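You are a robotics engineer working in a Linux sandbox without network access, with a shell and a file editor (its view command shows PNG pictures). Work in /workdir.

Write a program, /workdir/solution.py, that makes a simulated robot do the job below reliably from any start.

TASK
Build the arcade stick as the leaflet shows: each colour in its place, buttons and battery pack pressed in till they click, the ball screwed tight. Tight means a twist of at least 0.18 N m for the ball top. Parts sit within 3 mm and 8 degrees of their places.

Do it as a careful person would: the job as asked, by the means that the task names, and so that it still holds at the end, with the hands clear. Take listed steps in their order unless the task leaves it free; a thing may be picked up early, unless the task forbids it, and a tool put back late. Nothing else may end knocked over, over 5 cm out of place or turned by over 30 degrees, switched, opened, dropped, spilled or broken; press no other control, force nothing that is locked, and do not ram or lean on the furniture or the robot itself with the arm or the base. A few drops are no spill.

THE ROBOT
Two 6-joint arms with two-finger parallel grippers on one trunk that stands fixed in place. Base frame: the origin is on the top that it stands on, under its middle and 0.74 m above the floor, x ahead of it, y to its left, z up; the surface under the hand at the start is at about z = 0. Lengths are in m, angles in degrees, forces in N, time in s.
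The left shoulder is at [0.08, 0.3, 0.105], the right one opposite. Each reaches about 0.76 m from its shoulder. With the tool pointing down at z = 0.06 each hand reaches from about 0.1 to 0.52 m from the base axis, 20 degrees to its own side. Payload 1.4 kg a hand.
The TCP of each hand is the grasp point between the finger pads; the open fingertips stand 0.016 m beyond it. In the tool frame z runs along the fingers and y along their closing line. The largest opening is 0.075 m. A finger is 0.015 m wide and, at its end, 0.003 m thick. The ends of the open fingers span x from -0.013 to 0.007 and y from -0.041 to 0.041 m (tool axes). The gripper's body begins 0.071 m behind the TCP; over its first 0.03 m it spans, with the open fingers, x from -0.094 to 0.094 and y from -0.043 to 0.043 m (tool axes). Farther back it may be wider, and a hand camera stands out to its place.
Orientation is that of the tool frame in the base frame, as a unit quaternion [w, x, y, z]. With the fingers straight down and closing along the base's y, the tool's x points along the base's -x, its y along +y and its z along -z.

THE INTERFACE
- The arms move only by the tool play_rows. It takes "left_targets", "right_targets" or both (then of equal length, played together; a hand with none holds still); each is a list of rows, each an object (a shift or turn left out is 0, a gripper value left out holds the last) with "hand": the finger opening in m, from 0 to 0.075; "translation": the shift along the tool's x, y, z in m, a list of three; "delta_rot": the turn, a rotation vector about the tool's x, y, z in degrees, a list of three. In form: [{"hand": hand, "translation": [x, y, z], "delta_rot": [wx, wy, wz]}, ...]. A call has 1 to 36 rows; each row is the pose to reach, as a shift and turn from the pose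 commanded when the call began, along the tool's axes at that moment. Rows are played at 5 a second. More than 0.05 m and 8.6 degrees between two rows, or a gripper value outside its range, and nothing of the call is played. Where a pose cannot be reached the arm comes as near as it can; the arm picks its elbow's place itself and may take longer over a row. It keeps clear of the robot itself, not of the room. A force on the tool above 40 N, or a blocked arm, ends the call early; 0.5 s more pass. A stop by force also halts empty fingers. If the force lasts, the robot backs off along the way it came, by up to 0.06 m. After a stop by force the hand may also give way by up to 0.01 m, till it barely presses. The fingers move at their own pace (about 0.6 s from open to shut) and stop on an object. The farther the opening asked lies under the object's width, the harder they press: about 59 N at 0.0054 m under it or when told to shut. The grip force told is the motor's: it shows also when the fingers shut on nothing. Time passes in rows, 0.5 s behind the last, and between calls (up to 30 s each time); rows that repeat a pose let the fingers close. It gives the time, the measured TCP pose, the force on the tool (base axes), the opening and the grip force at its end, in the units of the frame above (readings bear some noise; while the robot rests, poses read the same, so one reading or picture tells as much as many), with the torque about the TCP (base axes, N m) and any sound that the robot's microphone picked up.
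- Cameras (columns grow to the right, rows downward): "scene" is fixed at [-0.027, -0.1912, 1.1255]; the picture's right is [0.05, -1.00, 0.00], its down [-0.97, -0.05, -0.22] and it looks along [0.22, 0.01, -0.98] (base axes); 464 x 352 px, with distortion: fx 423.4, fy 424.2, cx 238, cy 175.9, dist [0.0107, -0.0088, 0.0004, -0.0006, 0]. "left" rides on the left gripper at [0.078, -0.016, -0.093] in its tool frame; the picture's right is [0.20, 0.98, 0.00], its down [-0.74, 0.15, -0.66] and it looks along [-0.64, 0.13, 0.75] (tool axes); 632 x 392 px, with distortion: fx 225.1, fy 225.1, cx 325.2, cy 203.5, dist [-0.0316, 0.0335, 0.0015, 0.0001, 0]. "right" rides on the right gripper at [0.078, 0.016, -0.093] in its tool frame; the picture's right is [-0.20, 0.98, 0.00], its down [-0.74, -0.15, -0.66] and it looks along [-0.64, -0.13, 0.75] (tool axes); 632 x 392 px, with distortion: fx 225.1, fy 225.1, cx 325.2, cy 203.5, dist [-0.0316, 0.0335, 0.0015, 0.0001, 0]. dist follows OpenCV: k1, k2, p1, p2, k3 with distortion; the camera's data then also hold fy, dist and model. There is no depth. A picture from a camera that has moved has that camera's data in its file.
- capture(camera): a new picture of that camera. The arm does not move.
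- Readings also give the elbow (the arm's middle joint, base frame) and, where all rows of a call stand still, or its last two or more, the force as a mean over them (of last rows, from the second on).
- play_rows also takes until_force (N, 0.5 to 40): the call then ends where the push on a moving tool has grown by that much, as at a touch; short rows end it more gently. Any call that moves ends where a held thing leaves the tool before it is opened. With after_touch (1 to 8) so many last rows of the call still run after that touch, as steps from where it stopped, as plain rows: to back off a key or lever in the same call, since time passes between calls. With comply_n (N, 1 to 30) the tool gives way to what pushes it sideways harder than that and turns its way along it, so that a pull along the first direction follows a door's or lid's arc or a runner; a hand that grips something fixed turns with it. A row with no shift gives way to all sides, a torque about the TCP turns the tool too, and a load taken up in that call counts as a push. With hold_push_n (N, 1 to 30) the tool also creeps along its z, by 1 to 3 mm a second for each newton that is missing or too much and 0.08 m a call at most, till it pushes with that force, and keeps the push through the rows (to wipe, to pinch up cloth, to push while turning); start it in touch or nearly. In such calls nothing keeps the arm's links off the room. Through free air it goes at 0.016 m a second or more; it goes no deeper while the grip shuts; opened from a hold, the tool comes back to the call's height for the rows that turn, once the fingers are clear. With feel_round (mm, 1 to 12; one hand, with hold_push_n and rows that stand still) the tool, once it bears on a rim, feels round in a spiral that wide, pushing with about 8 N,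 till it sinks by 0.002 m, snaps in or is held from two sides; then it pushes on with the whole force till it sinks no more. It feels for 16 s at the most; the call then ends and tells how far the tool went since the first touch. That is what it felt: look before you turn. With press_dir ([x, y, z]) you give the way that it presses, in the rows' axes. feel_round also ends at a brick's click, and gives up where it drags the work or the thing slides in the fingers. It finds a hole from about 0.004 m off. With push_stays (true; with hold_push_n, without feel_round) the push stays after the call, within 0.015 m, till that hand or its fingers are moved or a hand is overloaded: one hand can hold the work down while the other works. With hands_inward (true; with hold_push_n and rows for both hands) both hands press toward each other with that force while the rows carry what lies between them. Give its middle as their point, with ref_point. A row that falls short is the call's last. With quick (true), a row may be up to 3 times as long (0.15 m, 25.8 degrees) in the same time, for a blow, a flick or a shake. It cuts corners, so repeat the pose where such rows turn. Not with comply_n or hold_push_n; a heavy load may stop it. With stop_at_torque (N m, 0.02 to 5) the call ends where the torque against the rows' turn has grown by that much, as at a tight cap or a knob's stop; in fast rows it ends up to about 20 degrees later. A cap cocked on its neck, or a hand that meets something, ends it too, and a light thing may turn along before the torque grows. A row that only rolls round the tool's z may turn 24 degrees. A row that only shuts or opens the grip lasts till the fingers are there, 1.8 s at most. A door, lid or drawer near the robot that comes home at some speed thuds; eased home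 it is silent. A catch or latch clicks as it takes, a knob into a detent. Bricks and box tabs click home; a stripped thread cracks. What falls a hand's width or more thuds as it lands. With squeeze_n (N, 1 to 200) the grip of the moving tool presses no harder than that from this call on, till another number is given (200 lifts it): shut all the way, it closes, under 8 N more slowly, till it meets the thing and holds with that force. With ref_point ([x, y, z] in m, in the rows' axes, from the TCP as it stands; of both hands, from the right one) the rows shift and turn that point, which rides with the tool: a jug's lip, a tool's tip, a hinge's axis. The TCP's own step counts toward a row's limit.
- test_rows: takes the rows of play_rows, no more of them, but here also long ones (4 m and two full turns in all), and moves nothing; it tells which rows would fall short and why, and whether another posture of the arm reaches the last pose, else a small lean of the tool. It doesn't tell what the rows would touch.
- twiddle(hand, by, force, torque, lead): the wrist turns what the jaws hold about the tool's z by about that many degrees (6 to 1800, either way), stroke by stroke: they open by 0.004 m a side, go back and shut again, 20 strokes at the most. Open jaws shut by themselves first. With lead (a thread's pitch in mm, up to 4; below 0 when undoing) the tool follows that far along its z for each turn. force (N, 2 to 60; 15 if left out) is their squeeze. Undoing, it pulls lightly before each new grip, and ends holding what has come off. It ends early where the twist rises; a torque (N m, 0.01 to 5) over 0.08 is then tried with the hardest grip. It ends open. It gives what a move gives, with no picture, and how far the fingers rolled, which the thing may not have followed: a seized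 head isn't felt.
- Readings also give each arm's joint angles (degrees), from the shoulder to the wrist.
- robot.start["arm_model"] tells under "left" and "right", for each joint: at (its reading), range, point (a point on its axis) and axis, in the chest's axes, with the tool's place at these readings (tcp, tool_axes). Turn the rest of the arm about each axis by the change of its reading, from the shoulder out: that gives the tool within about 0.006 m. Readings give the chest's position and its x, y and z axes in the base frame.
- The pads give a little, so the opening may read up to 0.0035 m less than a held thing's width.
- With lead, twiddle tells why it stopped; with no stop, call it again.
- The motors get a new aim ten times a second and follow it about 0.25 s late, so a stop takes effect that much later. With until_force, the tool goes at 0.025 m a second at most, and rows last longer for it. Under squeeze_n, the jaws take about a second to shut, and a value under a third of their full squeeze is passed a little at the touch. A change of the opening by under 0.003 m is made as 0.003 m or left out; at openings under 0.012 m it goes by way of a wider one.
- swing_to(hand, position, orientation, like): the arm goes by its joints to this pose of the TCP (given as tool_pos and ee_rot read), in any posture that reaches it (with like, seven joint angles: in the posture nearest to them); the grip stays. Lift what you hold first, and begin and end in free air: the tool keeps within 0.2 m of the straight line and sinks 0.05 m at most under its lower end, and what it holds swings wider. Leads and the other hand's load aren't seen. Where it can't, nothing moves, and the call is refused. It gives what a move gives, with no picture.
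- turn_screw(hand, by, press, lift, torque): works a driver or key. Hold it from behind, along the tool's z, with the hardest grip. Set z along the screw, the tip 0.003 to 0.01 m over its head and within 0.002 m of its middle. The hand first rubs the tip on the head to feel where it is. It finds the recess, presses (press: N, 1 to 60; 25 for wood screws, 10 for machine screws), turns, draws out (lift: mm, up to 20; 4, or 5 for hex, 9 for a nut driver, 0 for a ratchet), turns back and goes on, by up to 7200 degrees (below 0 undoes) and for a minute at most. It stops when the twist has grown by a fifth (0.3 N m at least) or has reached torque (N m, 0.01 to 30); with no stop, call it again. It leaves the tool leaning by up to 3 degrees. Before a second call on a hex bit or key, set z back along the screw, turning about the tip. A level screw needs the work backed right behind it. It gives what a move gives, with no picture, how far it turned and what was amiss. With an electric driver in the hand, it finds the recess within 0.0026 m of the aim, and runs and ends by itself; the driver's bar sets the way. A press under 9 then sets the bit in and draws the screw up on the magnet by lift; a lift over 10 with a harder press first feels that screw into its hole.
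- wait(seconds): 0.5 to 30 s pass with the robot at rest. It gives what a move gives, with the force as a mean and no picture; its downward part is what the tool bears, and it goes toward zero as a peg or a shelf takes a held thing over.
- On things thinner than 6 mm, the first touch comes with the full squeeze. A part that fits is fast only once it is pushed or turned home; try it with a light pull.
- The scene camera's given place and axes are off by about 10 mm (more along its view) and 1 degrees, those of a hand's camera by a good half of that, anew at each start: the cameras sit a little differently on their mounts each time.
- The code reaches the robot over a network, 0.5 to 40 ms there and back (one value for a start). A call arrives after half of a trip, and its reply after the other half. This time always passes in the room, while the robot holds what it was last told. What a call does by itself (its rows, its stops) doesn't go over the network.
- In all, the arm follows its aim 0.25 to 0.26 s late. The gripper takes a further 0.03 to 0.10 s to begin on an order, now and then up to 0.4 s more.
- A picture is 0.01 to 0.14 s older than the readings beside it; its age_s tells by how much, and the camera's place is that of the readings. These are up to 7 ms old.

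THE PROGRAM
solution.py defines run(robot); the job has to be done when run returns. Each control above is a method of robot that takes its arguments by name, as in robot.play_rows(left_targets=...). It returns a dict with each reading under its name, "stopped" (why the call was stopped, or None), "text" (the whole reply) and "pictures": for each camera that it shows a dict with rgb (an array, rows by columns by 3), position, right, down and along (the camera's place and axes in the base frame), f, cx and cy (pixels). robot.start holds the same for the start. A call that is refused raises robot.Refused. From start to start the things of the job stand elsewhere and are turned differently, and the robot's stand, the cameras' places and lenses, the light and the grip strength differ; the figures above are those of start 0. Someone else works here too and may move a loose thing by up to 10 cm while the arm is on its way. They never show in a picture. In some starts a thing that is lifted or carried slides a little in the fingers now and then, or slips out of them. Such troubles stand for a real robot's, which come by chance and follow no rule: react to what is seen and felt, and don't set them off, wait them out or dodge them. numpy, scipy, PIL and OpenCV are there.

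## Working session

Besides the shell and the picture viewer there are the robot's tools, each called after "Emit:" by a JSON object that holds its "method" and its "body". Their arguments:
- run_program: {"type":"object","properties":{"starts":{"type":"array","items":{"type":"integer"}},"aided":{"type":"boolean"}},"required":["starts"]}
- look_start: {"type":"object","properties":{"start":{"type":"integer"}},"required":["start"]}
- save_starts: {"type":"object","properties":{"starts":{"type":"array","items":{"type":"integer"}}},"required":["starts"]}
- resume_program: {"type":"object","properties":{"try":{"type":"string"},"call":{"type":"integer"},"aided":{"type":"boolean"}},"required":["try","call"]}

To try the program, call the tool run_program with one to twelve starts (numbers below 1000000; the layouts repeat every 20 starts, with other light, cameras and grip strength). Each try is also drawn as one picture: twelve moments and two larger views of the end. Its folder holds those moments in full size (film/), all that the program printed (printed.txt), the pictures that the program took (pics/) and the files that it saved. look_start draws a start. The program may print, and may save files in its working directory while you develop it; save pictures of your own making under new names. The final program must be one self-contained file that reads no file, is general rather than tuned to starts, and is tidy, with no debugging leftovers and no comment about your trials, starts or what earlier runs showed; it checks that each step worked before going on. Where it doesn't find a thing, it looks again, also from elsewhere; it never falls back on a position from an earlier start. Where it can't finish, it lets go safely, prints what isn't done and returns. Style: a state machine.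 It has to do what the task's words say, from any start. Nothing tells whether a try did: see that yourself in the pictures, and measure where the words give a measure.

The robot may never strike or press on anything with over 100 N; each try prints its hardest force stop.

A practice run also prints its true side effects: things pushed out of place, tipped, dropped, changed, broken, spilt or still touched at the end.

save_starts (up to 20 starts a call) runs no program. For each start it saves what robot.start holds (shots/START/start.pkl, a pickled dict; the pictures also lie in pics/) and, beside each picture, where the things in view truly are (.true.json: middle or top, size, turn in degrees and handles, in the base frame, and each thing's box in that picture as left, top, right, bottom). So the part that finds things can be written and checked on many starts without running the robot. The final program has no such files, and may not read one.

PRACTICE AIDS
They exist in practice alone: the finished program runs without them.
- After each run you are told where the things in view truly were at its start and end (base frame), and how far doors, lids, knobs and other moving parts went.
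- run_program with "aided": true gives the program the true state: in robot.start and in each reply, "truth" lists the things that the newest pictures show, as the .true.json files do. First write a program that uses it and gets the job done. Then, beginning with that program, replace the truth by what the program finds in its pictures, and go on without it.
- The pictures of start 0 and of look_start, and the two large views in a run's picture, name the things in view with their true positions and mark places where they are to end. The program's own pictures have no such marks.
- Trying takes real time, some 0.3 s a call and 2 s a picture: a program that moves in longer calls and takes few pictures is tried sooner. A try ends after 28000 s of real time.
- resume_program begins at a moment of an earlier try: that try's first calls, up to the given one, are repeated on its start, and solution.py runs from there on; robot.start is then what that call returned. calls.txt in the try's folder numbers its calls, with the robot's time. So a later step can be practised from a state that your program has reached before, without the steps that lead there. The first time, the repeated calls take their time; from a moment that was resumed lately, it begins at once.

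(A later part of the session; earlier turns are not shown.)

View /workdir/v/scene0.png

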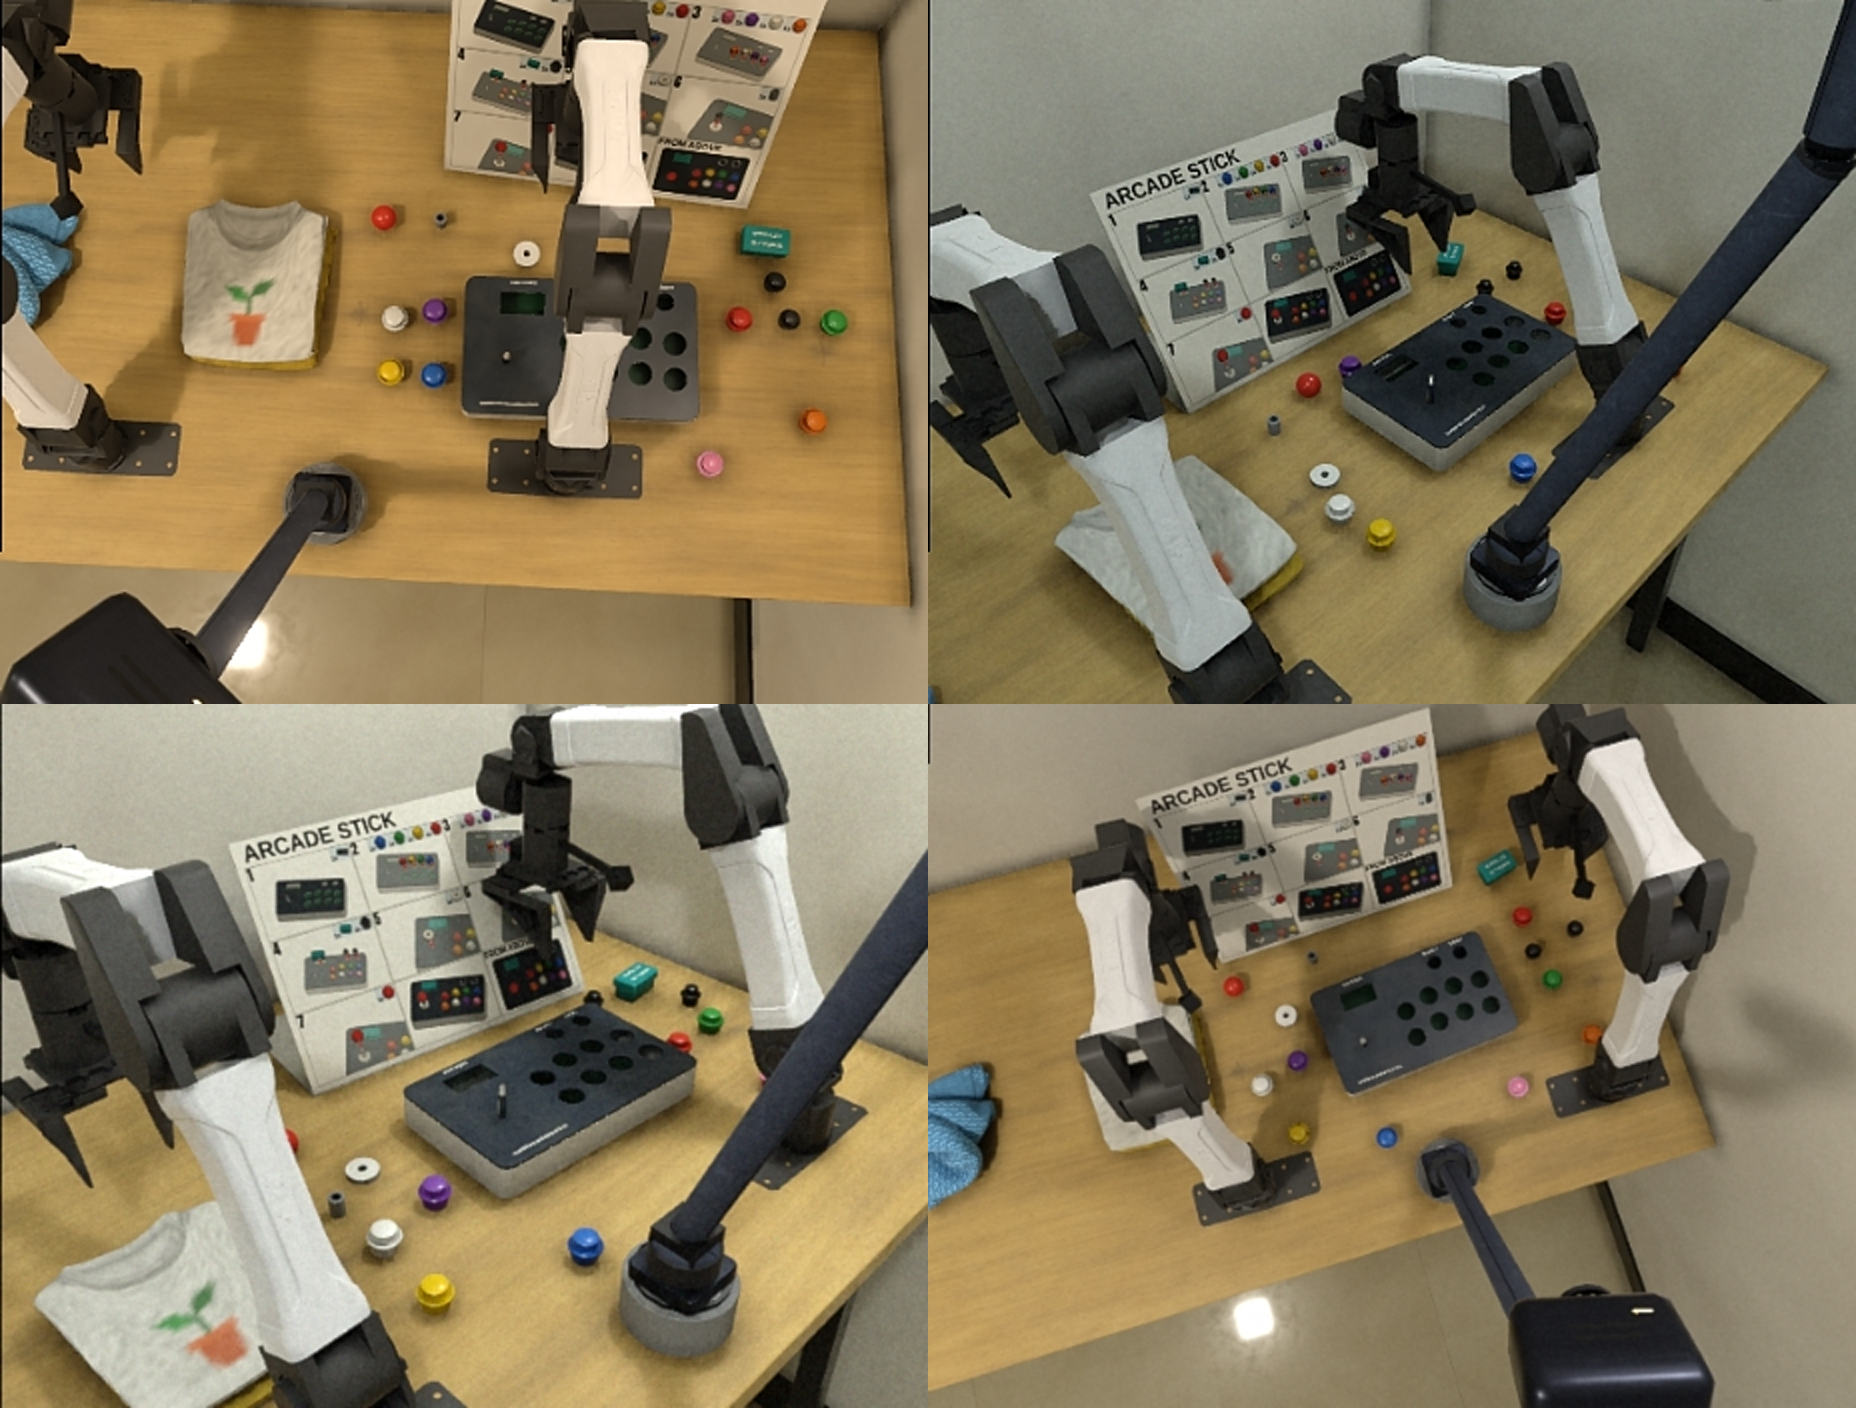

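View /workdir/v/scene1.png

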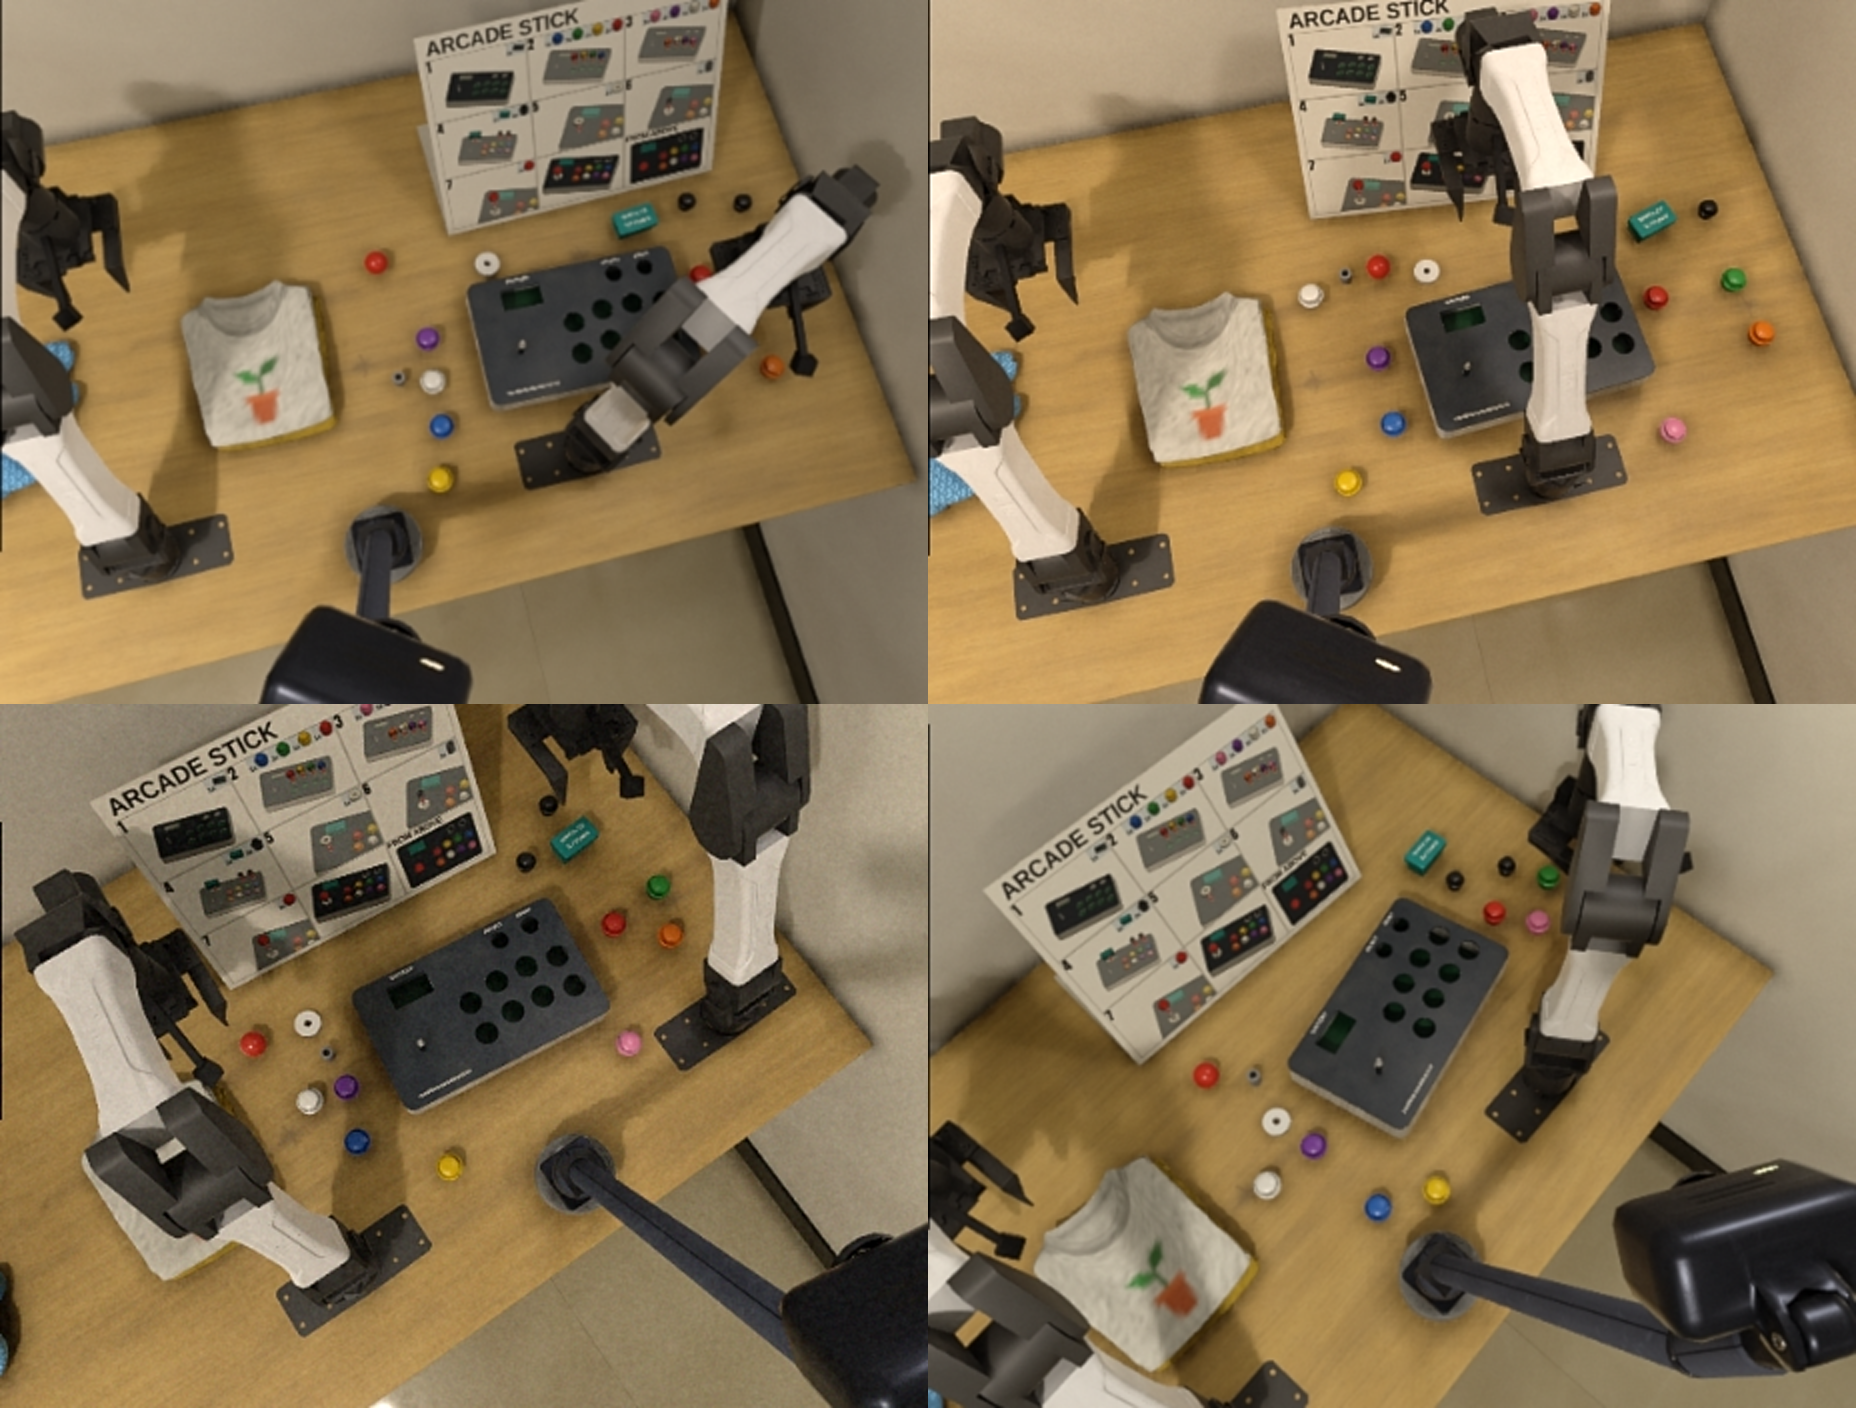

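View /workdir/v/scene2.png

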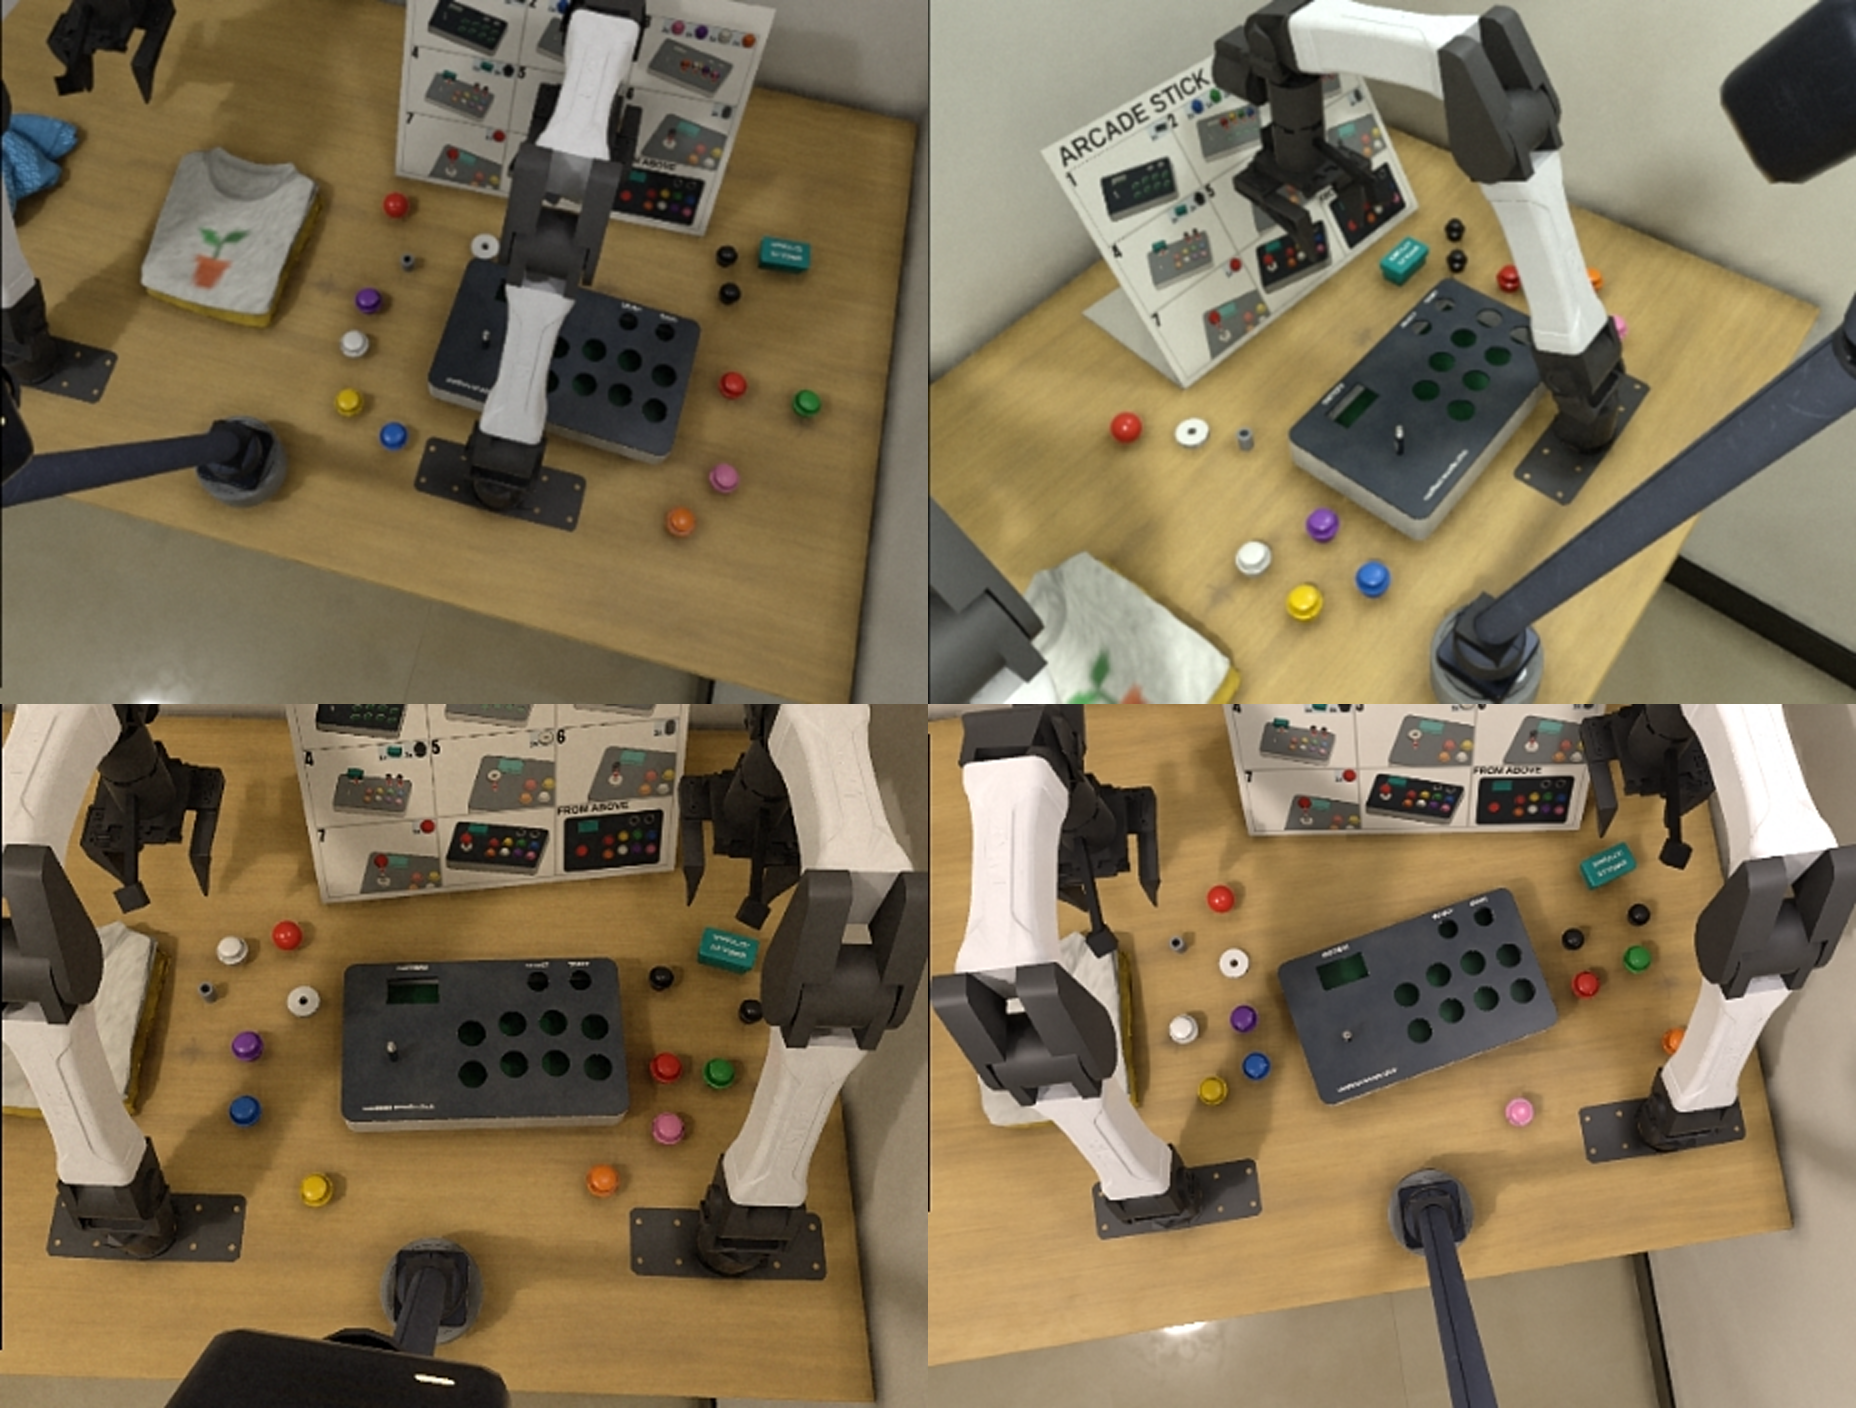

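```bash
cd /workdir && python3 -c "
import json,pickle,numpy as np
for i in range(20):
    T={}
    for c in ['scene','left','right']:
        for t in json.load(open(f'shots/{i}/pics/000_{c}.true.json'))['things']:
            T[(t['name'],tuple(t['centre']))]=t
    d=pickle.load(open(f'shots/{i}/start.pkl','rb'))
    p=d['pictures']['scene']
    print(i,'cam',p['position'],p['f'],p['rgb'].shape,d['pictures']['left']['rgb'].shape,d['pictures']['left']['f'],d['left_tool_pos'],d['right_tool_pos'], len(T))
    print('   ',' '.join('%s(%.2f,%.2f%s)'%(k[0].split()[0][:5],k[1][0],k[1][1],',%d'%t['yaw'] if k[0][:3] in('arc','bat','lea') else '') for k,t in T.items()))
"
```

```text
0 cam [-0.027  -0.1912  1.1255] 423.4 (352, 464, 3) (392, 632, 3) 225.1 [0.3965, 0.2939, 0.122] [0.3991, -0.2954, 0.12] 16
    arcad(0.21,-0.31,-89) dust(0.35,-0.24) lever(0.39,-0.12) red(0.27,-0.52) yello(0.17,-0.07) green(0.27,-0.65) blue(0.17,-0.12) orang(0.14,-0.61) white(0.24,-0.07) purpl(0.26,-0.12) pink(0.07,-0.48) small(0.27,-0.59) small(0.32,-0.57) batte(0.37,-0.56,-94) ball(0.39,-0.04) leafl(0.54,-0.34,-95)
1 cam [-0.2958  0.4777  0.7381] 421.5 (352, 464, 3) (392, 632, 3) 225.1 [0.398, 0.2946, 0.1155] [0.3995, -0.2955, 0.1199] 16
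    arcad(0.26,-0.22,-89) dust(0.26,0.03) lever(0.37,0.02) red(0.26,-0.44) yello(0.14,0.05) green(0.26,-0.52) blue(0.09,-0.14) white(0.20,0.06) purpl(0.38,-0.13) small(0.38,-0.42) small(0.38,-0.49) batte(0.47,-0.44,-59) ball(0.40,-0.06) folde(0.29,0.22) folde(0.29,0.21) leafl(0.56,-0.13,-91)
2 cam [-0.3095  0.5196  0.6595] 478.3 (352, 464, 3) (392, 632, 3) 225.1 [0.3994, 0.2946, 0.1131] [0.3986, -0.2953, 0.1205] 16
    arcad(0.28,-0.14,-94) dust(0.34,0.09) lever(0.31,0.14) red(0.25,-0.34) yello(0.15,0.15) green(0.26,-0.41) blue(0.10,0.01) white(0.24,0.14) purpl(0.25,0.06) small(0.39,-0.34) small(0.31,-0.45) batte(0.38,-0.42,-83) ball(0.42,0.13) folde(0.29,0.32) folde(0.29,0.31) leafl(0.56,-0.18,-98)
3 cam [0.0247 0.0791 1.0441] 319.3 (352, 464, 3) (392, 632, 3) 225.1 [0.398, 0.2952, 0.1186] [0.3964, -0.2949, 0.1239] 16
    arcad(0.26,-0.02,-85) dust(0.32,0.18) lever(0.40,0.11) red(0.37,-0.25) yello(0.12,0.21) green(0.25,-0.27) blue(0.08,0.08) orang(0.14,-0.30) white(0.22,0.25) purpl(0.24,0.18) pink(0.09,-0.15) small(0.31,-0.25) small(0.32,-0.33) batte(0.47,-0.24,-75) ball(0.39,0.25) folde(0.29,0.42)
4 cam [-0.077  -0.086   1.1349] 407.2 (352, 464, 3) (392, 632, 3) 225.1 [0.3991, 0.2943, 0.1187] [0.1615, -0.5411, 0.1229] 16
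    arcad(0.23,-0.33,-91) dust(0.36,-0.23) lever(0.22,-0.07) red(0.27,-0.53) yello(0.07,-0.09) green(0.25,-0.60) blue(0.14,-0.11) orang(0.11,-0.59) white(0.20,-0.11) purpl(0.27,-0.12) pink(0.18,-0.56) small(0.39,-0.55) small(0.36,-0.63) batte(0.37,-0.46,-84) ball(0.40,-0.07) folde(0.29,0.12)
5 cam [-0.0997 -0.0715  1.0946] 418.6 (352, 464, 3) (392, 632, 3) 225.1 [0.398, 0.2949, 0.1104] [0.3989, -0.2948, 0.1235] 16
    arcad(0.23,-0.31,-87) dust(0.38,-0.21) lever(0.39,-0.09) red(0.27,-0.51) yello(0.10,-0.04) green(0.27,-0.62) blue(0.17,-0.11) orang(0.18,-0.64) white(0.37,-0.04) purpl(0.26,-0.11) pink(0.08,-0.47) small(0.40,-0.46) small(0.38,-0.63) batte(0.38,-0.54,-73) ball(0.40,-0.14) leafl(0.57,-0.28,-96)
6 cam [0.026  0.1206 0.991 ] 370.5 (352, 464, 3) (392, 632, 3) 225.1 [0.3956, 0.295, 0.1153] [0.3987, -0.2948, 0.1205] 16
    arcad(0.25,-0.03,-97) dust(0.37,0.18) lever(0.32,0.18) red(0.24,-0.24) yello(0.10,0.13) green(0.26,-0.33) blue(0.19,0.21) orang(0.19,-0.30) white(0.27,0.23) purpl(0.26,0.18) pink(0.10,-0.16) small(0.39,-0.20) small(0.44,-0.28) batte(0.38,-0.27,-86) ball(0.38,0.25) folde(0.29,0.42)
7 cam [-0.0518  0.118   1.0486] 412.2 (352, 464, 3) (392, 632, 3) 225.1 [0.3995, 0.2941, 0.1163] [0.1594, -0.5393, 0.1193] 16
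    arcad(0.26,-0.23,-79) dust(0.29,-0.01) lever(0.35,-0.04) red(0.27,-0.44) yello(0.07,-0.08) green(0.25,-0.54) blue(0.11,-0.01) orang(0.13,-0.48) white(0.24,0.06) purpl(0.23,-0.02) pink(0.21,-0.47) small(0.35,-0.45) small(0.30,-0.52) batte(0.41,-0.45,-85) ball(0.40,0.00) folde(0.29,0.22)
8 cam [-0.1932 -0.3338  1.1057] 472.9 (352, 464, 3) (392, 632, 3) 225.1 [0.3986, 0.294, 0.11] [0.3997, -0.2948, 0.1197] 16
    arcad(0.23,-0.34,-93) dust(0.36,-0.20) lever(0.31,-0.11) red(0.25,-0.55) yello(0.10,-0.10) green(0.25,-0.64) blue(0.08,-0.16) orang(0.07,-0.52) white(0.18,-0.08) purpl(0.24,-0.08) pink(0.13,-0.56) small(0.37,-0.52) small(0.42,-0.51) batte(0.44,-0.58,-85) ball(0.38,-0.07) leafl(0.54,-0.26,-87)
9 cam [-0.1665  0.3508  0.8808] 478.3 (352, 464, 3) (392, 632, 3) 225.1 [0.3974, 0.2946, 0.116] [0.3979, -0.2952, 0.1211] 16
    arcad(0.21,-0.23,-91) dust(0.41,-0.04) lever(0.35,-0.07) red(0.25,-0.45) yello(0.17,0.05) green(0.27,-0.54) blue(0.14,-0.01) orang(0.16,-0.50) white(0.24,0.04) purpl(0.21,-0.03) pink(0.10,-0.44) small(0.32,-0.43) small(0.35,-0.48) batte(0.37,-0.39,-91) ball(0.47,-0.00) leafl(0.54,-0.30,-95)
10 cam [-0.0963 -0.0471  0.9711] 459.6 (352, 464, 3) (392, 632, 3) 225.1 [0.3989, 0.2951, 0.1155] [0.3984, -0.2942, 0.1207] 16
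    arcad(0.26,-0.04,-87) dust(0.32,0.16) lever(0.32,0.27) red(0.24,-0.24) yello(0.10,0.13) green(0.24,-0.30) blue(0.18,0.21) orang(0.12,-0.17) white(0.37,0.25) purpl(0.26,0.22) pink(0.18,-0.24) small(0.35,-0.24) small(0.32,-0.34) batte(0.39,-0.32,-105) ball(0.39,0.19) folde(0.29,0.42)
11 cam [0.0919 0.0306 0.99  ] 400.9 (352, 464, 3) (392, 632, 3) 225.1 [0.3997, 0.2948, 0.1133] [0.3999, -0.2945, 0.1201] 16
    arcad(0.26,-0.02,-79) dust(0.34,0.19) lever(0.37,0.26) red(0.24,-0.23) yello(0.18,0.24) green(0.27,-0.30) blue(0.20,0.18) orang(0.16,-0.33) white(0.26,0.26) purpl(0.26,0.19) pink(0.10,-0.13) small(0.30,-0.23) small(0.32,-0.31) batte(0.39,-0.28,-73) ball(0.42,0.20) folde(0.29,0.42)
12 cam [-0.1462 -0.384   1.0695] 466.1 (352, 464, 3) (392, 632, 3) 225.1 [0.3977, 0.2941, 0.1145] [0.4, -0.2948, 0.1205] 16
    arcad(0.26,-0.34,-86) dust(0.31,-0.15) lever(0.39,-0.14) red(0.26,-0.54) yello(0.10,-0.09) green(0.24,-0.64) blue(0.17,-0.10) orang(0.09,-0.59) white(0.24,-0.04) purpl(0.25,-0.13) pink(0.08,-0.52) small(0.40,-0.49) small(0.33,-0.54) batte(0.39,-0.60,-81) ball(0.42,-0.09) leafl(0.54,-0.36,-87)
13 cam [-0.1848  0.0802  1.0082] 363.8 (352, 464, 3) (392, 632, 3) 225.1 [0.398, 0.2946, 0.1096] [0.4001, -0.2946, 0.1197] 16
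    arcad(0.30,-0.04,-86) dust(0.31,0.18) lever(0.38,0.18) red(0.28,-0.23) yello(0.13,0.17) green(0.38,-0.32) blue(0.07,0.14) orang(0.17,-0.33) white(0.21,0.25) purpl(0.22,0.19) pink(0.17,-0.24) small(0.38,-0.23) small(0.33,-0.24) batte(0.47,-0.27,-89) ball(0.38,0.23) folde(0.29,0.42)
14 cam [-0.1353  0.3979  0.9375] 478.3 (352, 464, 3) (392, 632, 3) 225.1 [0.3972, 0.295, 0.1153] [0.1593, -0.5404, 0.1204] 16
    arcad(0.23,-0.22,-91) dust(0.29,-0.02) lever(0.37,0.04) red(0.13,-0.42) yello(0.10,-0.01) green(0.25,-0.45) blue(0.07,-0.09) orang(0.24,-0.54) white(0.24,0.04) purpl(0.20,-0.03) pink(0.19,-0.44) small(0.35,-0.40) small(0.31,-0.55) batte(0.38,-0.52,-94) ball(0.38,-0.01) folde(0.29,0.22)
15 cam [-0.0521  0.1446  1.0766] 478.3 (352, 464, 3) (392, 632, 3) 225.1 [0.3977, 0.2943, 0.1155] [0.1597, -0.539, 0.12] 16
    arcad(0.23,-0.24,-92) dust(0.34,-0.04) lever(0.26,0.07) red(0.36,-0.36) yello(0.17,0.04) green(0.27,-0.46) blue(0.07,-0.11) orang(0.11,-0.45) white(0.15,-0.03) purpl(0.25,-0.01) pink(0.19,-0.44) small(0.32,-0.42) small(0.25,-0.54) batte(0.38,-0.50,-76) ball(0.37,0.03) folde(0.29,0.22)
16 cam [-0.0916  0.4315  0.8633] 478.3 (352, 464, 3) (392, 632, 3) 225.1 [0.3966, 0.2949, 0.1152] [0.1598, -0.5403, 0.12] 16
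    arcad(0.29,-0.24,-81) dust(0.32,-0.01) lever(0.33,0.06) red(0.27,-0.45) yello(0.19,0.05) green(0.24,-0.51) blue(0.12,-0.13) orang(0.06,-0.45) white(0.27,0.05) purpl(0.38,-0.02) pink(0.14,-0.42) small(0.32,-0.45) small(0.30,-0.54) batte(0.40,-0.47,-83) ball(0.38,0.05) folde(0.29,0.22)
17 cam [-0.0385 -0.184   1.0614] 475.5 (352, 464, 3) (392, 632, 3) 225.1 [0.394, 0.2952, 0.1209] [0.3992, -0.2954, 0.1207] 16
    arcad(0.23,-0.23,-92) dust(0.34,-0.02) lever(0.32,0.07) red(0.25,-0.43) yello(0.12,-0.04) green(0.26,-0.53) blue(0.18,-0.02) orang(0.12,-0.44) white(0.26,0.04) purpl(0.26,-0.02) pink(0.18,-0.43) small(0.38,-0.33) small(0.42,-0.50) batte(0.49,-0.43,-59) ball(0.38,-0.11) folde(0.29,0.22)
18 cam [-0.094   0.3625  0.9708] 478.3 (352, 464, 3) (392, 632, 3) 225.1 [0.397, 0.2946, 0.1157] [0.1601, -0.5408, 0.12] 16
    arcad(0.25,-0.21,-89) dust(0.33,-0.03) lever(0.39,-0.06) red(0.26,-0.41) yello(0.09,0.03) green(0.26,-0.47) blue(0.07,-0.07) orang(0.08,-0.45) white(0.22,0.04) purpl(0.19,-0.02) pink(0.17,-0.42) small(0.32,-0.45) small(0.27,-0.56) batte(0.43,-0.49,-79) ball(0.37,0.04) folde(0.29,0.22)
19 cam [-0.0778  0.5367  0.7794] 471.9 (352, 464, 3) (392, 632, 3) 225.1 [0.3974, 0.2947, 0.1149] [0.3994, -0.294, 0.1204] 16
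    arcad(0.28,-0.33,-83) dust(0.32,-0.11) lever(0.31,-0.04) red(0.27,-0.53) yello(0.08,-0.15) blue(0.15,-0.12) orang(0.13,-0.63) white(0.24,-0.04) purpl(0.24,-0.12) small(0.33,-0.55) small(0.33,-0.63) batte(0.42,-0.58,-60) ball(0.39,-0.08) leafl(0.54,-0.25,-93) folde(0.29,0.12) folde(0.29,0.11)
```

Emit:
{"method": "look_start", "body": {"start": 10}}

```text
time_s: 0.0
left_tool_pos: [0.3989, 0.2951, 0.1155]
left_ee_rot: [-0.002, -0.001, 1.0, -0.005]
left_ft_force: [0.2, -0.4, 0.3]
left_wrist_torque: [-0.03, -0.01, 0.03]
left_opening: 0.075
left_finger_force: 0.0
left_joint angles: [0.5, 25.0, 0.0, 76.1, 79.0, 89.4, 0.6]
left_elbow: [0.192, 0.299, 0.3441]
right_tool_pos: [0.3984, -0.2942, 0.1207]
right_ee_rot: [-0.01, 0.0, 1.0, 0.006]
right_ft_force: [0.4, -0.1, 0.2]
right_wrist_torque: [0.01, -0.04, 0.03]
right_opening: 0.075
right_finger_force: 0.1
right_joint angles: [0.6, 26.0, 0.0, 73.7, 81.4, 89.3, 0.6]
right_elbow: [0.196, -0.2992, 0.3417]
chest position: [0.0001, -0.0, 0.1049]
chest axes: [[1.0, 0.0, 0.0], [0.0, 1.0, 0.0], [0.0, 0.0, 1.0]]
pictures: runs/002_start10/pics/000_scene.png, runs/002_start10/pics/000_right.png, runs/002_start10/pics/000_left.png
```

```bash
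cd /workdir && cat > solution.py <<'EOF'
import numpy as np, pickle
from scipy.spatial.transform import Rotation as Rot

def q2R(q): return Rot.from_quat([q[1],q[2],q[3],q[0]]).as_matrix()
DOWN=np.diag([-1.,1,-1])
def Rz(a): return Rot.from_euler('z',a,degrees=True).as_matrix()
def Ry(a): return Rot.from_euler('y',a,degrees=True).as_matrix()
def run(robot):
    st=robot.start
    print([k for k in dir(robot) if not k.startswith('_')])
    print(st.get('truth'))
    cmd={h:[np.array(st[h+'_tool_pos']),q2R(st[h+'_ee_rot'])] for h in('left','right')}
    log=[]
    def move(h,p,R,**kw):
        p0,R0=cmd[h]
        d=R0.T@(np.array(p)-p0); w=Rot.from_matrix(R0.T@R).as_rotvec(degrees=True)
        n=int(max(1,np.ceil(np.linalg.norm(d)/0.03),np.ceil(np.linalg.norm(w)/7)))
        rows=[dict(translation=list(d*(i+1)/n),delta_rot=list(w*(i+1)/n)) for i in range(n)]
        r=robot.play_rows(**{h+'_targets':rows},**kw)
        cmd[h]=[np.array(p),R]
        print('goal',p,r['text'],list(r.keys()),list(r['pictures'].keys()))
        return r
    def cap(c):
        r=robot.capture(camera=c); log.append(r); print('cap',list(r.keys()),r['text'][:300]); return r
    move('right',[0.33,-0.25,0.2],DOWN)
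    move('right',[0.33,-0.12,0.22],Ry(-25)@DOWN); cap('right')
    move('right',[0.42,-0.12,0.19],Ry(-25)@DOWN); cap('right')
    move('right',[0.42,-0.12,0.10],Ry(-25)@DOWN); cap('right')
    move('right',[0.33,-0.12,0.22],Ry(-25)@DOWN)
    move('left',[0.33,0.25,0.2],DOWN)
    move('left',[0.40,0.12,0.19],Ry(-25)@DOWN); cap('left')
    move('left',[0.33,0.25,0.2],DOWN)
    move('right',[0.22,-0.05,0.16],DOWN); cap('right')
    move('right',[0.22,-0.05,0.16],Ry(30)@DOWN); cap('right')
    move('right',[0.24,-0.27,0.12],DOWN); cap('right')
    move('right',[0.24,-0.27,0.06],DOWN); cap('right')
    move('left',[0.32,0.22,0.12],DOWN); cap('left')
    move('left',[0.32,0.22,0.06],DOWN); cap('left')
    pickle.dump(log,open('log.pkl','wb'))
EOF
```

```text
(no output)
```

Emit:
{"method": "run_program", "body": {"starts": [10], "aided": true}}

```text
start 10: the program ran to its end; ended at 19 s after 24 calls; force stops 0; side effects: none; picture: runs/003_start10/film.png
truly, at the start (base frame, m): arcade stick case middle [0.263, -0.042, 0.044], turned -87.0 degrees; dust cover middle [0.315, 0.162, 0.004], turned -71.0 degrees; lever sleeve middle [0.321, 0.269, 0.011], turned -81.0 degrees; red arcade button middle [0.245, -0.243, 0.014], turned -92.0 degrees; yellow arcade button middle [0.099, 0.126, 0.014], turned -113.0 degrees; green arcade button middle [0.241, -0.299, 0.014], turned -98.0 degrees; blue arcade button middle [0.182, 0.209, 0.014], turned -117.0 degrees; orange arcade button middle [0.118, -0.171, 0.014], turned -61.0 degrees; white arcade button middle [0.372, 0.247, 0.014], turned -76.0 degrees; purple arcade button middle [0.256, 0.216, 0.014], turned -84.0 degrees; pink arcade button middle [0.177, -0.242, 0.014], turned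 -95.0 degrees; small black button middle [0.353, -0.241, 0.014], turned -106.0 degrees; small black button middle [0.315, -0.34, 0.014], turned -70.0 degrees; battery pack middle [0.386, -0.316, 0.016], turned -105.0 degrees; ball top middle [0.393, 0.186, 0.016], turned -113.0 degrees; folded white t-shirt middle [0.294, 0.42, 0.031], turned -89.0 degrees
truly, at the end (base frame, m): arcade stick case middle [0.263, -0.042, 0.044], turned -87.0 degrees; dust cover middle [0.315, 0.162, 0.004], turned -71.0 degrees; lever sleeve middle [0.321, 0.269, 0.011], turned -81.0 degrees; red arcade button middle [0.245, -0.243, 0.014], turned -92.0 degrees; yellow arcade button middle [0.099, 0.126, 0.014], turned -113.0 degrees; green arcade button middle [0.241, -0.299, 0.014], turned -98.0 degrees; blue arcade button middle [0.182, 0.209, 0.014], turned -117.0 degrees; orange arcade button middle [0.118, -0.171, 0.014], turned -61.0 degrees; white arcade button middle [0.372, 0.247, 0.014], turned -76.0 degrees; purple arcade button middle [0.256, 0.216, 0.014], turned -84.0 degrees; pink arcade button middle [0.177, -0.242, 0.014], turned -95.0 degrees; small black button middle [0.353, -0.241, 0.014], turned -106.0 degrees; small black button middle [0.315, -0.34, 0.014], turned -70.0 degrees; battery pack middle [0.386, -0.316, 0.016], turned -105.0 degrees; ball top middle [0.393, 0.186, 0.016], turned -113.0 degrees; folded yellow t-shirt middle [0.286, 0.412, 0.01], turned -91.0 degrees
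, 0.0906]
left_ee_rot: [-0.004, 0.001, 1.0, 0.003]
left_ft_force: [4.2, -1.0, 1.6]
left_wrist_torque: [0.05, 0.03, -0.03]
left_opening: 0.075
left_finger_force: 0.2
left_joint angles: [11.3, 13.9, 0.0, 96.8, 69.8, 90.2, 11.2]
left_elbow: [0.1421, 0.2841, 0.3611]
right_tool_pos: [0.293, -0.286, 0.0398]
right_ee_rot: [0.132, 0.003, 0.991, 0.0]
right_ft_force: [-0.3, 0.2, 1.8]
right_wrist_torque: [0.02, 0.02, -0.03]
right_opening: 0.075
right_finger_force: 0.2
right_joint angles: [3.4, -10.0, 0.0, 132.6, 42.2, 90.9, 3.7]
right_elbow: [0.034, -0.3021, 0.365]
left joints allow a turn about the tool's z of: [130.0, -110.0]
chest position: [0.0001, -0.0, 0.1049]
chest axes: [[1.0, 0.0, 0.0], [0.0, 1.0, 0.0], [0.0, 0.0, 1.0]] ['stopped', 'text', 'time_s', 'left_tool_pos', 'left_ee_rot', 'left_ft_force', 'left_wrist_torque', 'left_opening', 'left_finger_force', 'left_joint angles', 'left_elbow', 'right_tool_pos', 'right_ee_rot', 'right_ft_force', 'right_wrist_torque', 'right_opening', 'right_finger_force', 'right_joint angles', 'right_elbow', "left joints allow a turn about the tool's z of", 'chest position', 'chest axes', 'truth', 'pictures'] []
cap ['stopped', 'text', 'taken', 'truth', 'pictures'] taken
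goal [0.32, 0.22, 0.06] time_s: 19.3
left_tool_pos: [0.3415, 0.2355, 0.0356]
left_ee_rot: [0.007, 0.001, 1.0, 0.001]
left_ft_force: [1.0, -0.1, 1.3]
left_wrist_torque: [0.06, 0.04, 0.02]
left_opening: 0.075
left_finger_force: 0.1
left_joint angles: [11.3, 15.5, 0.0, 107.5, 56.2, 90.2, 11.2]
left_elbow: [0.1491, 0.2819, 0.3592]
right_tool_pos: [0.2929, -0.2861, 0.0397]
right_ee_rot: [0.132, 0.003, 0.991, 0.0]
right_ft_force: [-0.5, 0.9, 0.3]
right_wrist_torque: [-0.01, 0.0, -0.01]
right_opening: 0.075
right_finger_force: 0.1
right_joint angles: [3.4, -10.0, 0.0, 132.6, 42.2, 90.9, 3.7]
right_elbow: [0.034, -0.3021, 0.365]
left joints allow a turn about the tool's z of: [130.0, -110.0]
chest position: [0.0001, -0.0, 0.1049]
chest axes: [[1.0, 0.0, 0.0], [0.0, 1.0, 0.0], [0.0, 0.0, 1.0]] ['stopped', 'text', 'time_s', 'left_tool_pos', 'left_ee_rot', 'left_ft_force', 'left_wrist_torque', 'left_opening', 'left_finger_force', 'left_joint angles', 'left_elbow', 'right_tool_pos', 'right_ee_rot', 'right_ft_force', 'right_wrist_torque', 'right_opening', 'right_finger_force', 'right_joint angles', 'right_elbow', "left joints allow a turn about the tool's z of", 'chest position', 'chest axes', 'truth', 'pictures'] []
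cap ['stopped', 'text', 'taken', 'truth', 'pictures'] taken
```

View /workdir/runs/002_start10/pics/000_scene.png

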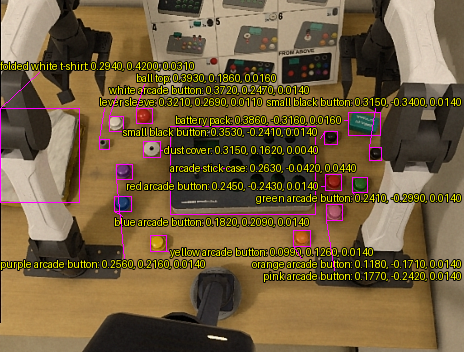

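```bash
cd /workdir && ls runs/003_start10 runs/003_start10/pics; cat runs/003_start10/calls.txt | cut -c1-200; head -c 600 runs/003_start10/printed.txt; echo; grep -E "^goal|tool_pos|ee_rot|short|reach|stop" runs/003_start10/printed.txt | grep -v "^chest" | grep -v "^cap" | cut -c1-200
```

```text
runs/003_start10:
calls.txt
film
film.png
log.pkl
pics
printed.txt
solution.py

runs/003_start10/pics:
000_left.json
000_left.png
000_right.json
000_right.png
000_scene.json
000_scene.png
003_right.json
003_right.png
005_right.json
005_right.png
008_right.json
008_right.png
012_left.json
012_left.png
016_right.json
016_right.png
018_right.json
018_right.png
020_right.json
020_right.png
023_right.json
023_right.png
025_left.json
025_left.png
027_left.json
027_left.png
1 1.3 s play_rows
2 2.8 s play_rows
3 2.8 s capture
4 4.1 s play_rows
5 4.2 s capture
6 5.5 s play_rows
7 5.5 s capture
8 7.0 s play_rows
9 8.2 s play_rows
10 9.9 s play_rows
11 9.9 s capture
12 11.4 s play_rows
13 13.0 s play_rows
14 13.0 s capture
15 14.1 s play_rows
16 14.1 s capture
17 16.3 s play_rows
18 16.3 s capture
19 17.2 s play_rows
20 17.2 s capture
21 18.4 s play_rows
22 18.4 s capture
23 19.3 s play_rows
24 19.3 s capture
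['Refused', 'start']
[{'name': 'arcade stick case', 'centre': [0.263, -0.042, 0.044], 'size': [0.3, 0.18, 0.088], 'yaw': -87.0, 'tilt': 0, 'foot_top_z': [0.0, 0.088]}, {'name': 'dust cover', 'centre': [0.315, 0.162, 0.004], 'size': [0.036, 0.036, 0.008], 'yaw': -71.0, 'tilt': 0, 'foot_top_z': [0.0, 0.008]}, {'name': 'lever sleeve', 'centre': [0.321, 0.269, 0.011], 'size': [0.017, 0.017, 0.022], 'yaw': -81.0, 'tilt': 0, 'foot_top_z': [0.0, 0.022]}, {'name': 'red arcade button', 'centre': [0.245, -0.243, 0.014], 'size': [0.034, 0.034, 0.029], 'yaw': -92.0, 'tilt': 0, 'foot_top_z': [0.0, 0.029]},
goal [0.33, -0.25, 0.2] time_s: 1.3
left_tool_pos: [0.399, 0.2948, 0.1154]
left_ee_rot: [-0.001, -0.001, 1.0, -0.005]
right_tool_pos: [0.3597, -0.2664, 0.1647]
right_ee_rot: [-0.003, 0.0, 1.0, 0.006]
right hand out of reach, approached as far as the arm can: row 3 (row 3: joint 4 at its end (1 is at the shoulder); short by 0.016 m and 0.0 degrees)
goal [0.33, -0.12, 0.22] time_s: 2.8
left_tool_pos: [0.399, 0.2948, 0.1154]
left_ee_rot: [-0.001, -0.001, 1.0, -0.005]
right_tool_pos: [0.3557, -0.137, 0.1872]
right_ee_rot: [0.205, -0.001, 0.979, 0.003]
goal [0.42, -0.12, 0.19] time_s: 4.1
left_tool_pos: [0.399, 0.2948, 0.1154]
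left_ee_rot: [-0.001, -0.001, 1.0, -0.005]
right_tool_pos: [0.4394, -0.1396, 0.1591]
right_ee_rot: [0.21, 0.004, 0.978, -0.003]
goal [0.42, -0.12, 0.1] time_s: 5.5
left_tool_pos: [0.399, 0.2948, 0.1154]
left_ee_rot: [-0.001, -0.001, 1.0, -0.005]
right_tool_pos: [0.4457, -0.1367, 0.0753]
right_ee_rot: [0.221, 0.004, 0.975, 0.002]
goal [0.33, -0.12, 0.22] time_s: 7.0
left_tool_pos: [0.399, 0.2948, 0.1154]
left_ee_rot: [-0.001, -0.001, 1.0, -0.005]
right_tool_pos: [0.359, -0.135, 0.1854]
right_ee_rot: [0.205, 0.0, 0.979, 0.003]
goal [0.33, 0.25, 0.2] time_s: 8.2
left_tool_pos: [0.3586, 0.2644, 0.1677]
left_ee_rot: [0.005, 0.0, 1.0, -0.004]
left hand out of reach, approached as far as the arm can: row 3 (row 3: joint 4 at its end (1 is at the shoulder); short by 0.011 m and 0.0 degrees)
right_tool_pos: [0.3591, -0.1349, 0.1854]
right_ee_rot: [0.205, 0.0, 0.979, 0.003]
goal [0.4, 0.12, 0.19] time_s: 9.9
left_tool_pos: [0.4239, 0.1366, 0.1663]
left_ee_rot: [0.219, 0.001, 0.976, -0.004]
right_tool_pos: [0.3591, -0.1349, 0.1856]
right_ee_rot: [0.206, 0.0, 0.978, 0.003]
goal [0.33, 0.25, 0.2] time_s: 11.4
left_tool_pos: [0.352, 0.266, 0.1655]
left_ee_rot: [-0.001, -0.002, 1.0, 0.003]
right_tool_pos: [0.3591, -0.1347, 0.1857]
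right_ee_rot: [0.206, 0.0, 0.978, 0.004]
goal [0.22, -0.05, 0.16] time_s: 13.0
left_tool_pos: [0.3523, 0.2659, 0.1654]
left_ee_rot: [-0.001, -0.002, 1.0, 0.003]
right_tool_pos: [0.2539, -0.0668, 0.1362]
right_ee_rot: [0.01, 0.0, 1.0, 0.01]
goal [0.22, -0.05, 0.16] time_s: 14.1
left_tool_pos: [0.3524, 0.2659, 0.1655]
left_ee_rot: [-0.001, -0.002, 1.0, 0.003]
right_tool_pos: [0.2451, -0.0678, 0.1295]
right_ee_rot: [-0.123, -0.002, 0.992, 0.004]
right hand out of reach, approached as far as the arm can: row 3 (row 3: joint 4 at its end (1 is at the shoulder); short by 0.002 m and 3.0 degrees)
goal [0.24, -0.27, 0.12] time_s: 16.3
left_tool_pos: [0.3525, 0.2659, 0.1656]
left_ee_rot: [0.0, -0.002, 1.0, 0.003]
right_tool_pos: [0.2757, -0.2869, 0.0925]
right_ee_rot: [0.124, 0.004, 0.992, -0.001]
goal [0.24, -0.27, 0.06] time_s: 17.2
left_tool_pos: [0.3525, 0.2659, 0.1657]
left_ee_rot: [0.0, -0.002, 1.0, 0.003]
right_tool_pos: [0.2931, -0.286, 0.0399]
right_ee_rot: [0.133, 0.003, 0.991, 0.0]
goal [0.32, 0.22, 0.12] time_s: 18.4
left_tool_pos: [0.3409, 0.2358, 0.0906]
left_ee_rot: [-0.004, 0.001, 1.0, 0.003]
right_tool_pos: [0.293, -0.286, 0.0398]
right_ee_rot: [0.132, 0.003, 0.991, 0.0]
goal [0.32, 0.22, 0.06] time_s: 19.3
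left_tool_pos: [0.3415, 0.2355, 0.0356]
left_ee_rot: [0.007, 0.001, 1.0, 0.001]
right_tool_pos: [0.2929, -0.2861, 0.0397]
right_ee_rot: [0.132, 0.003, 0.991, 0.0]
```

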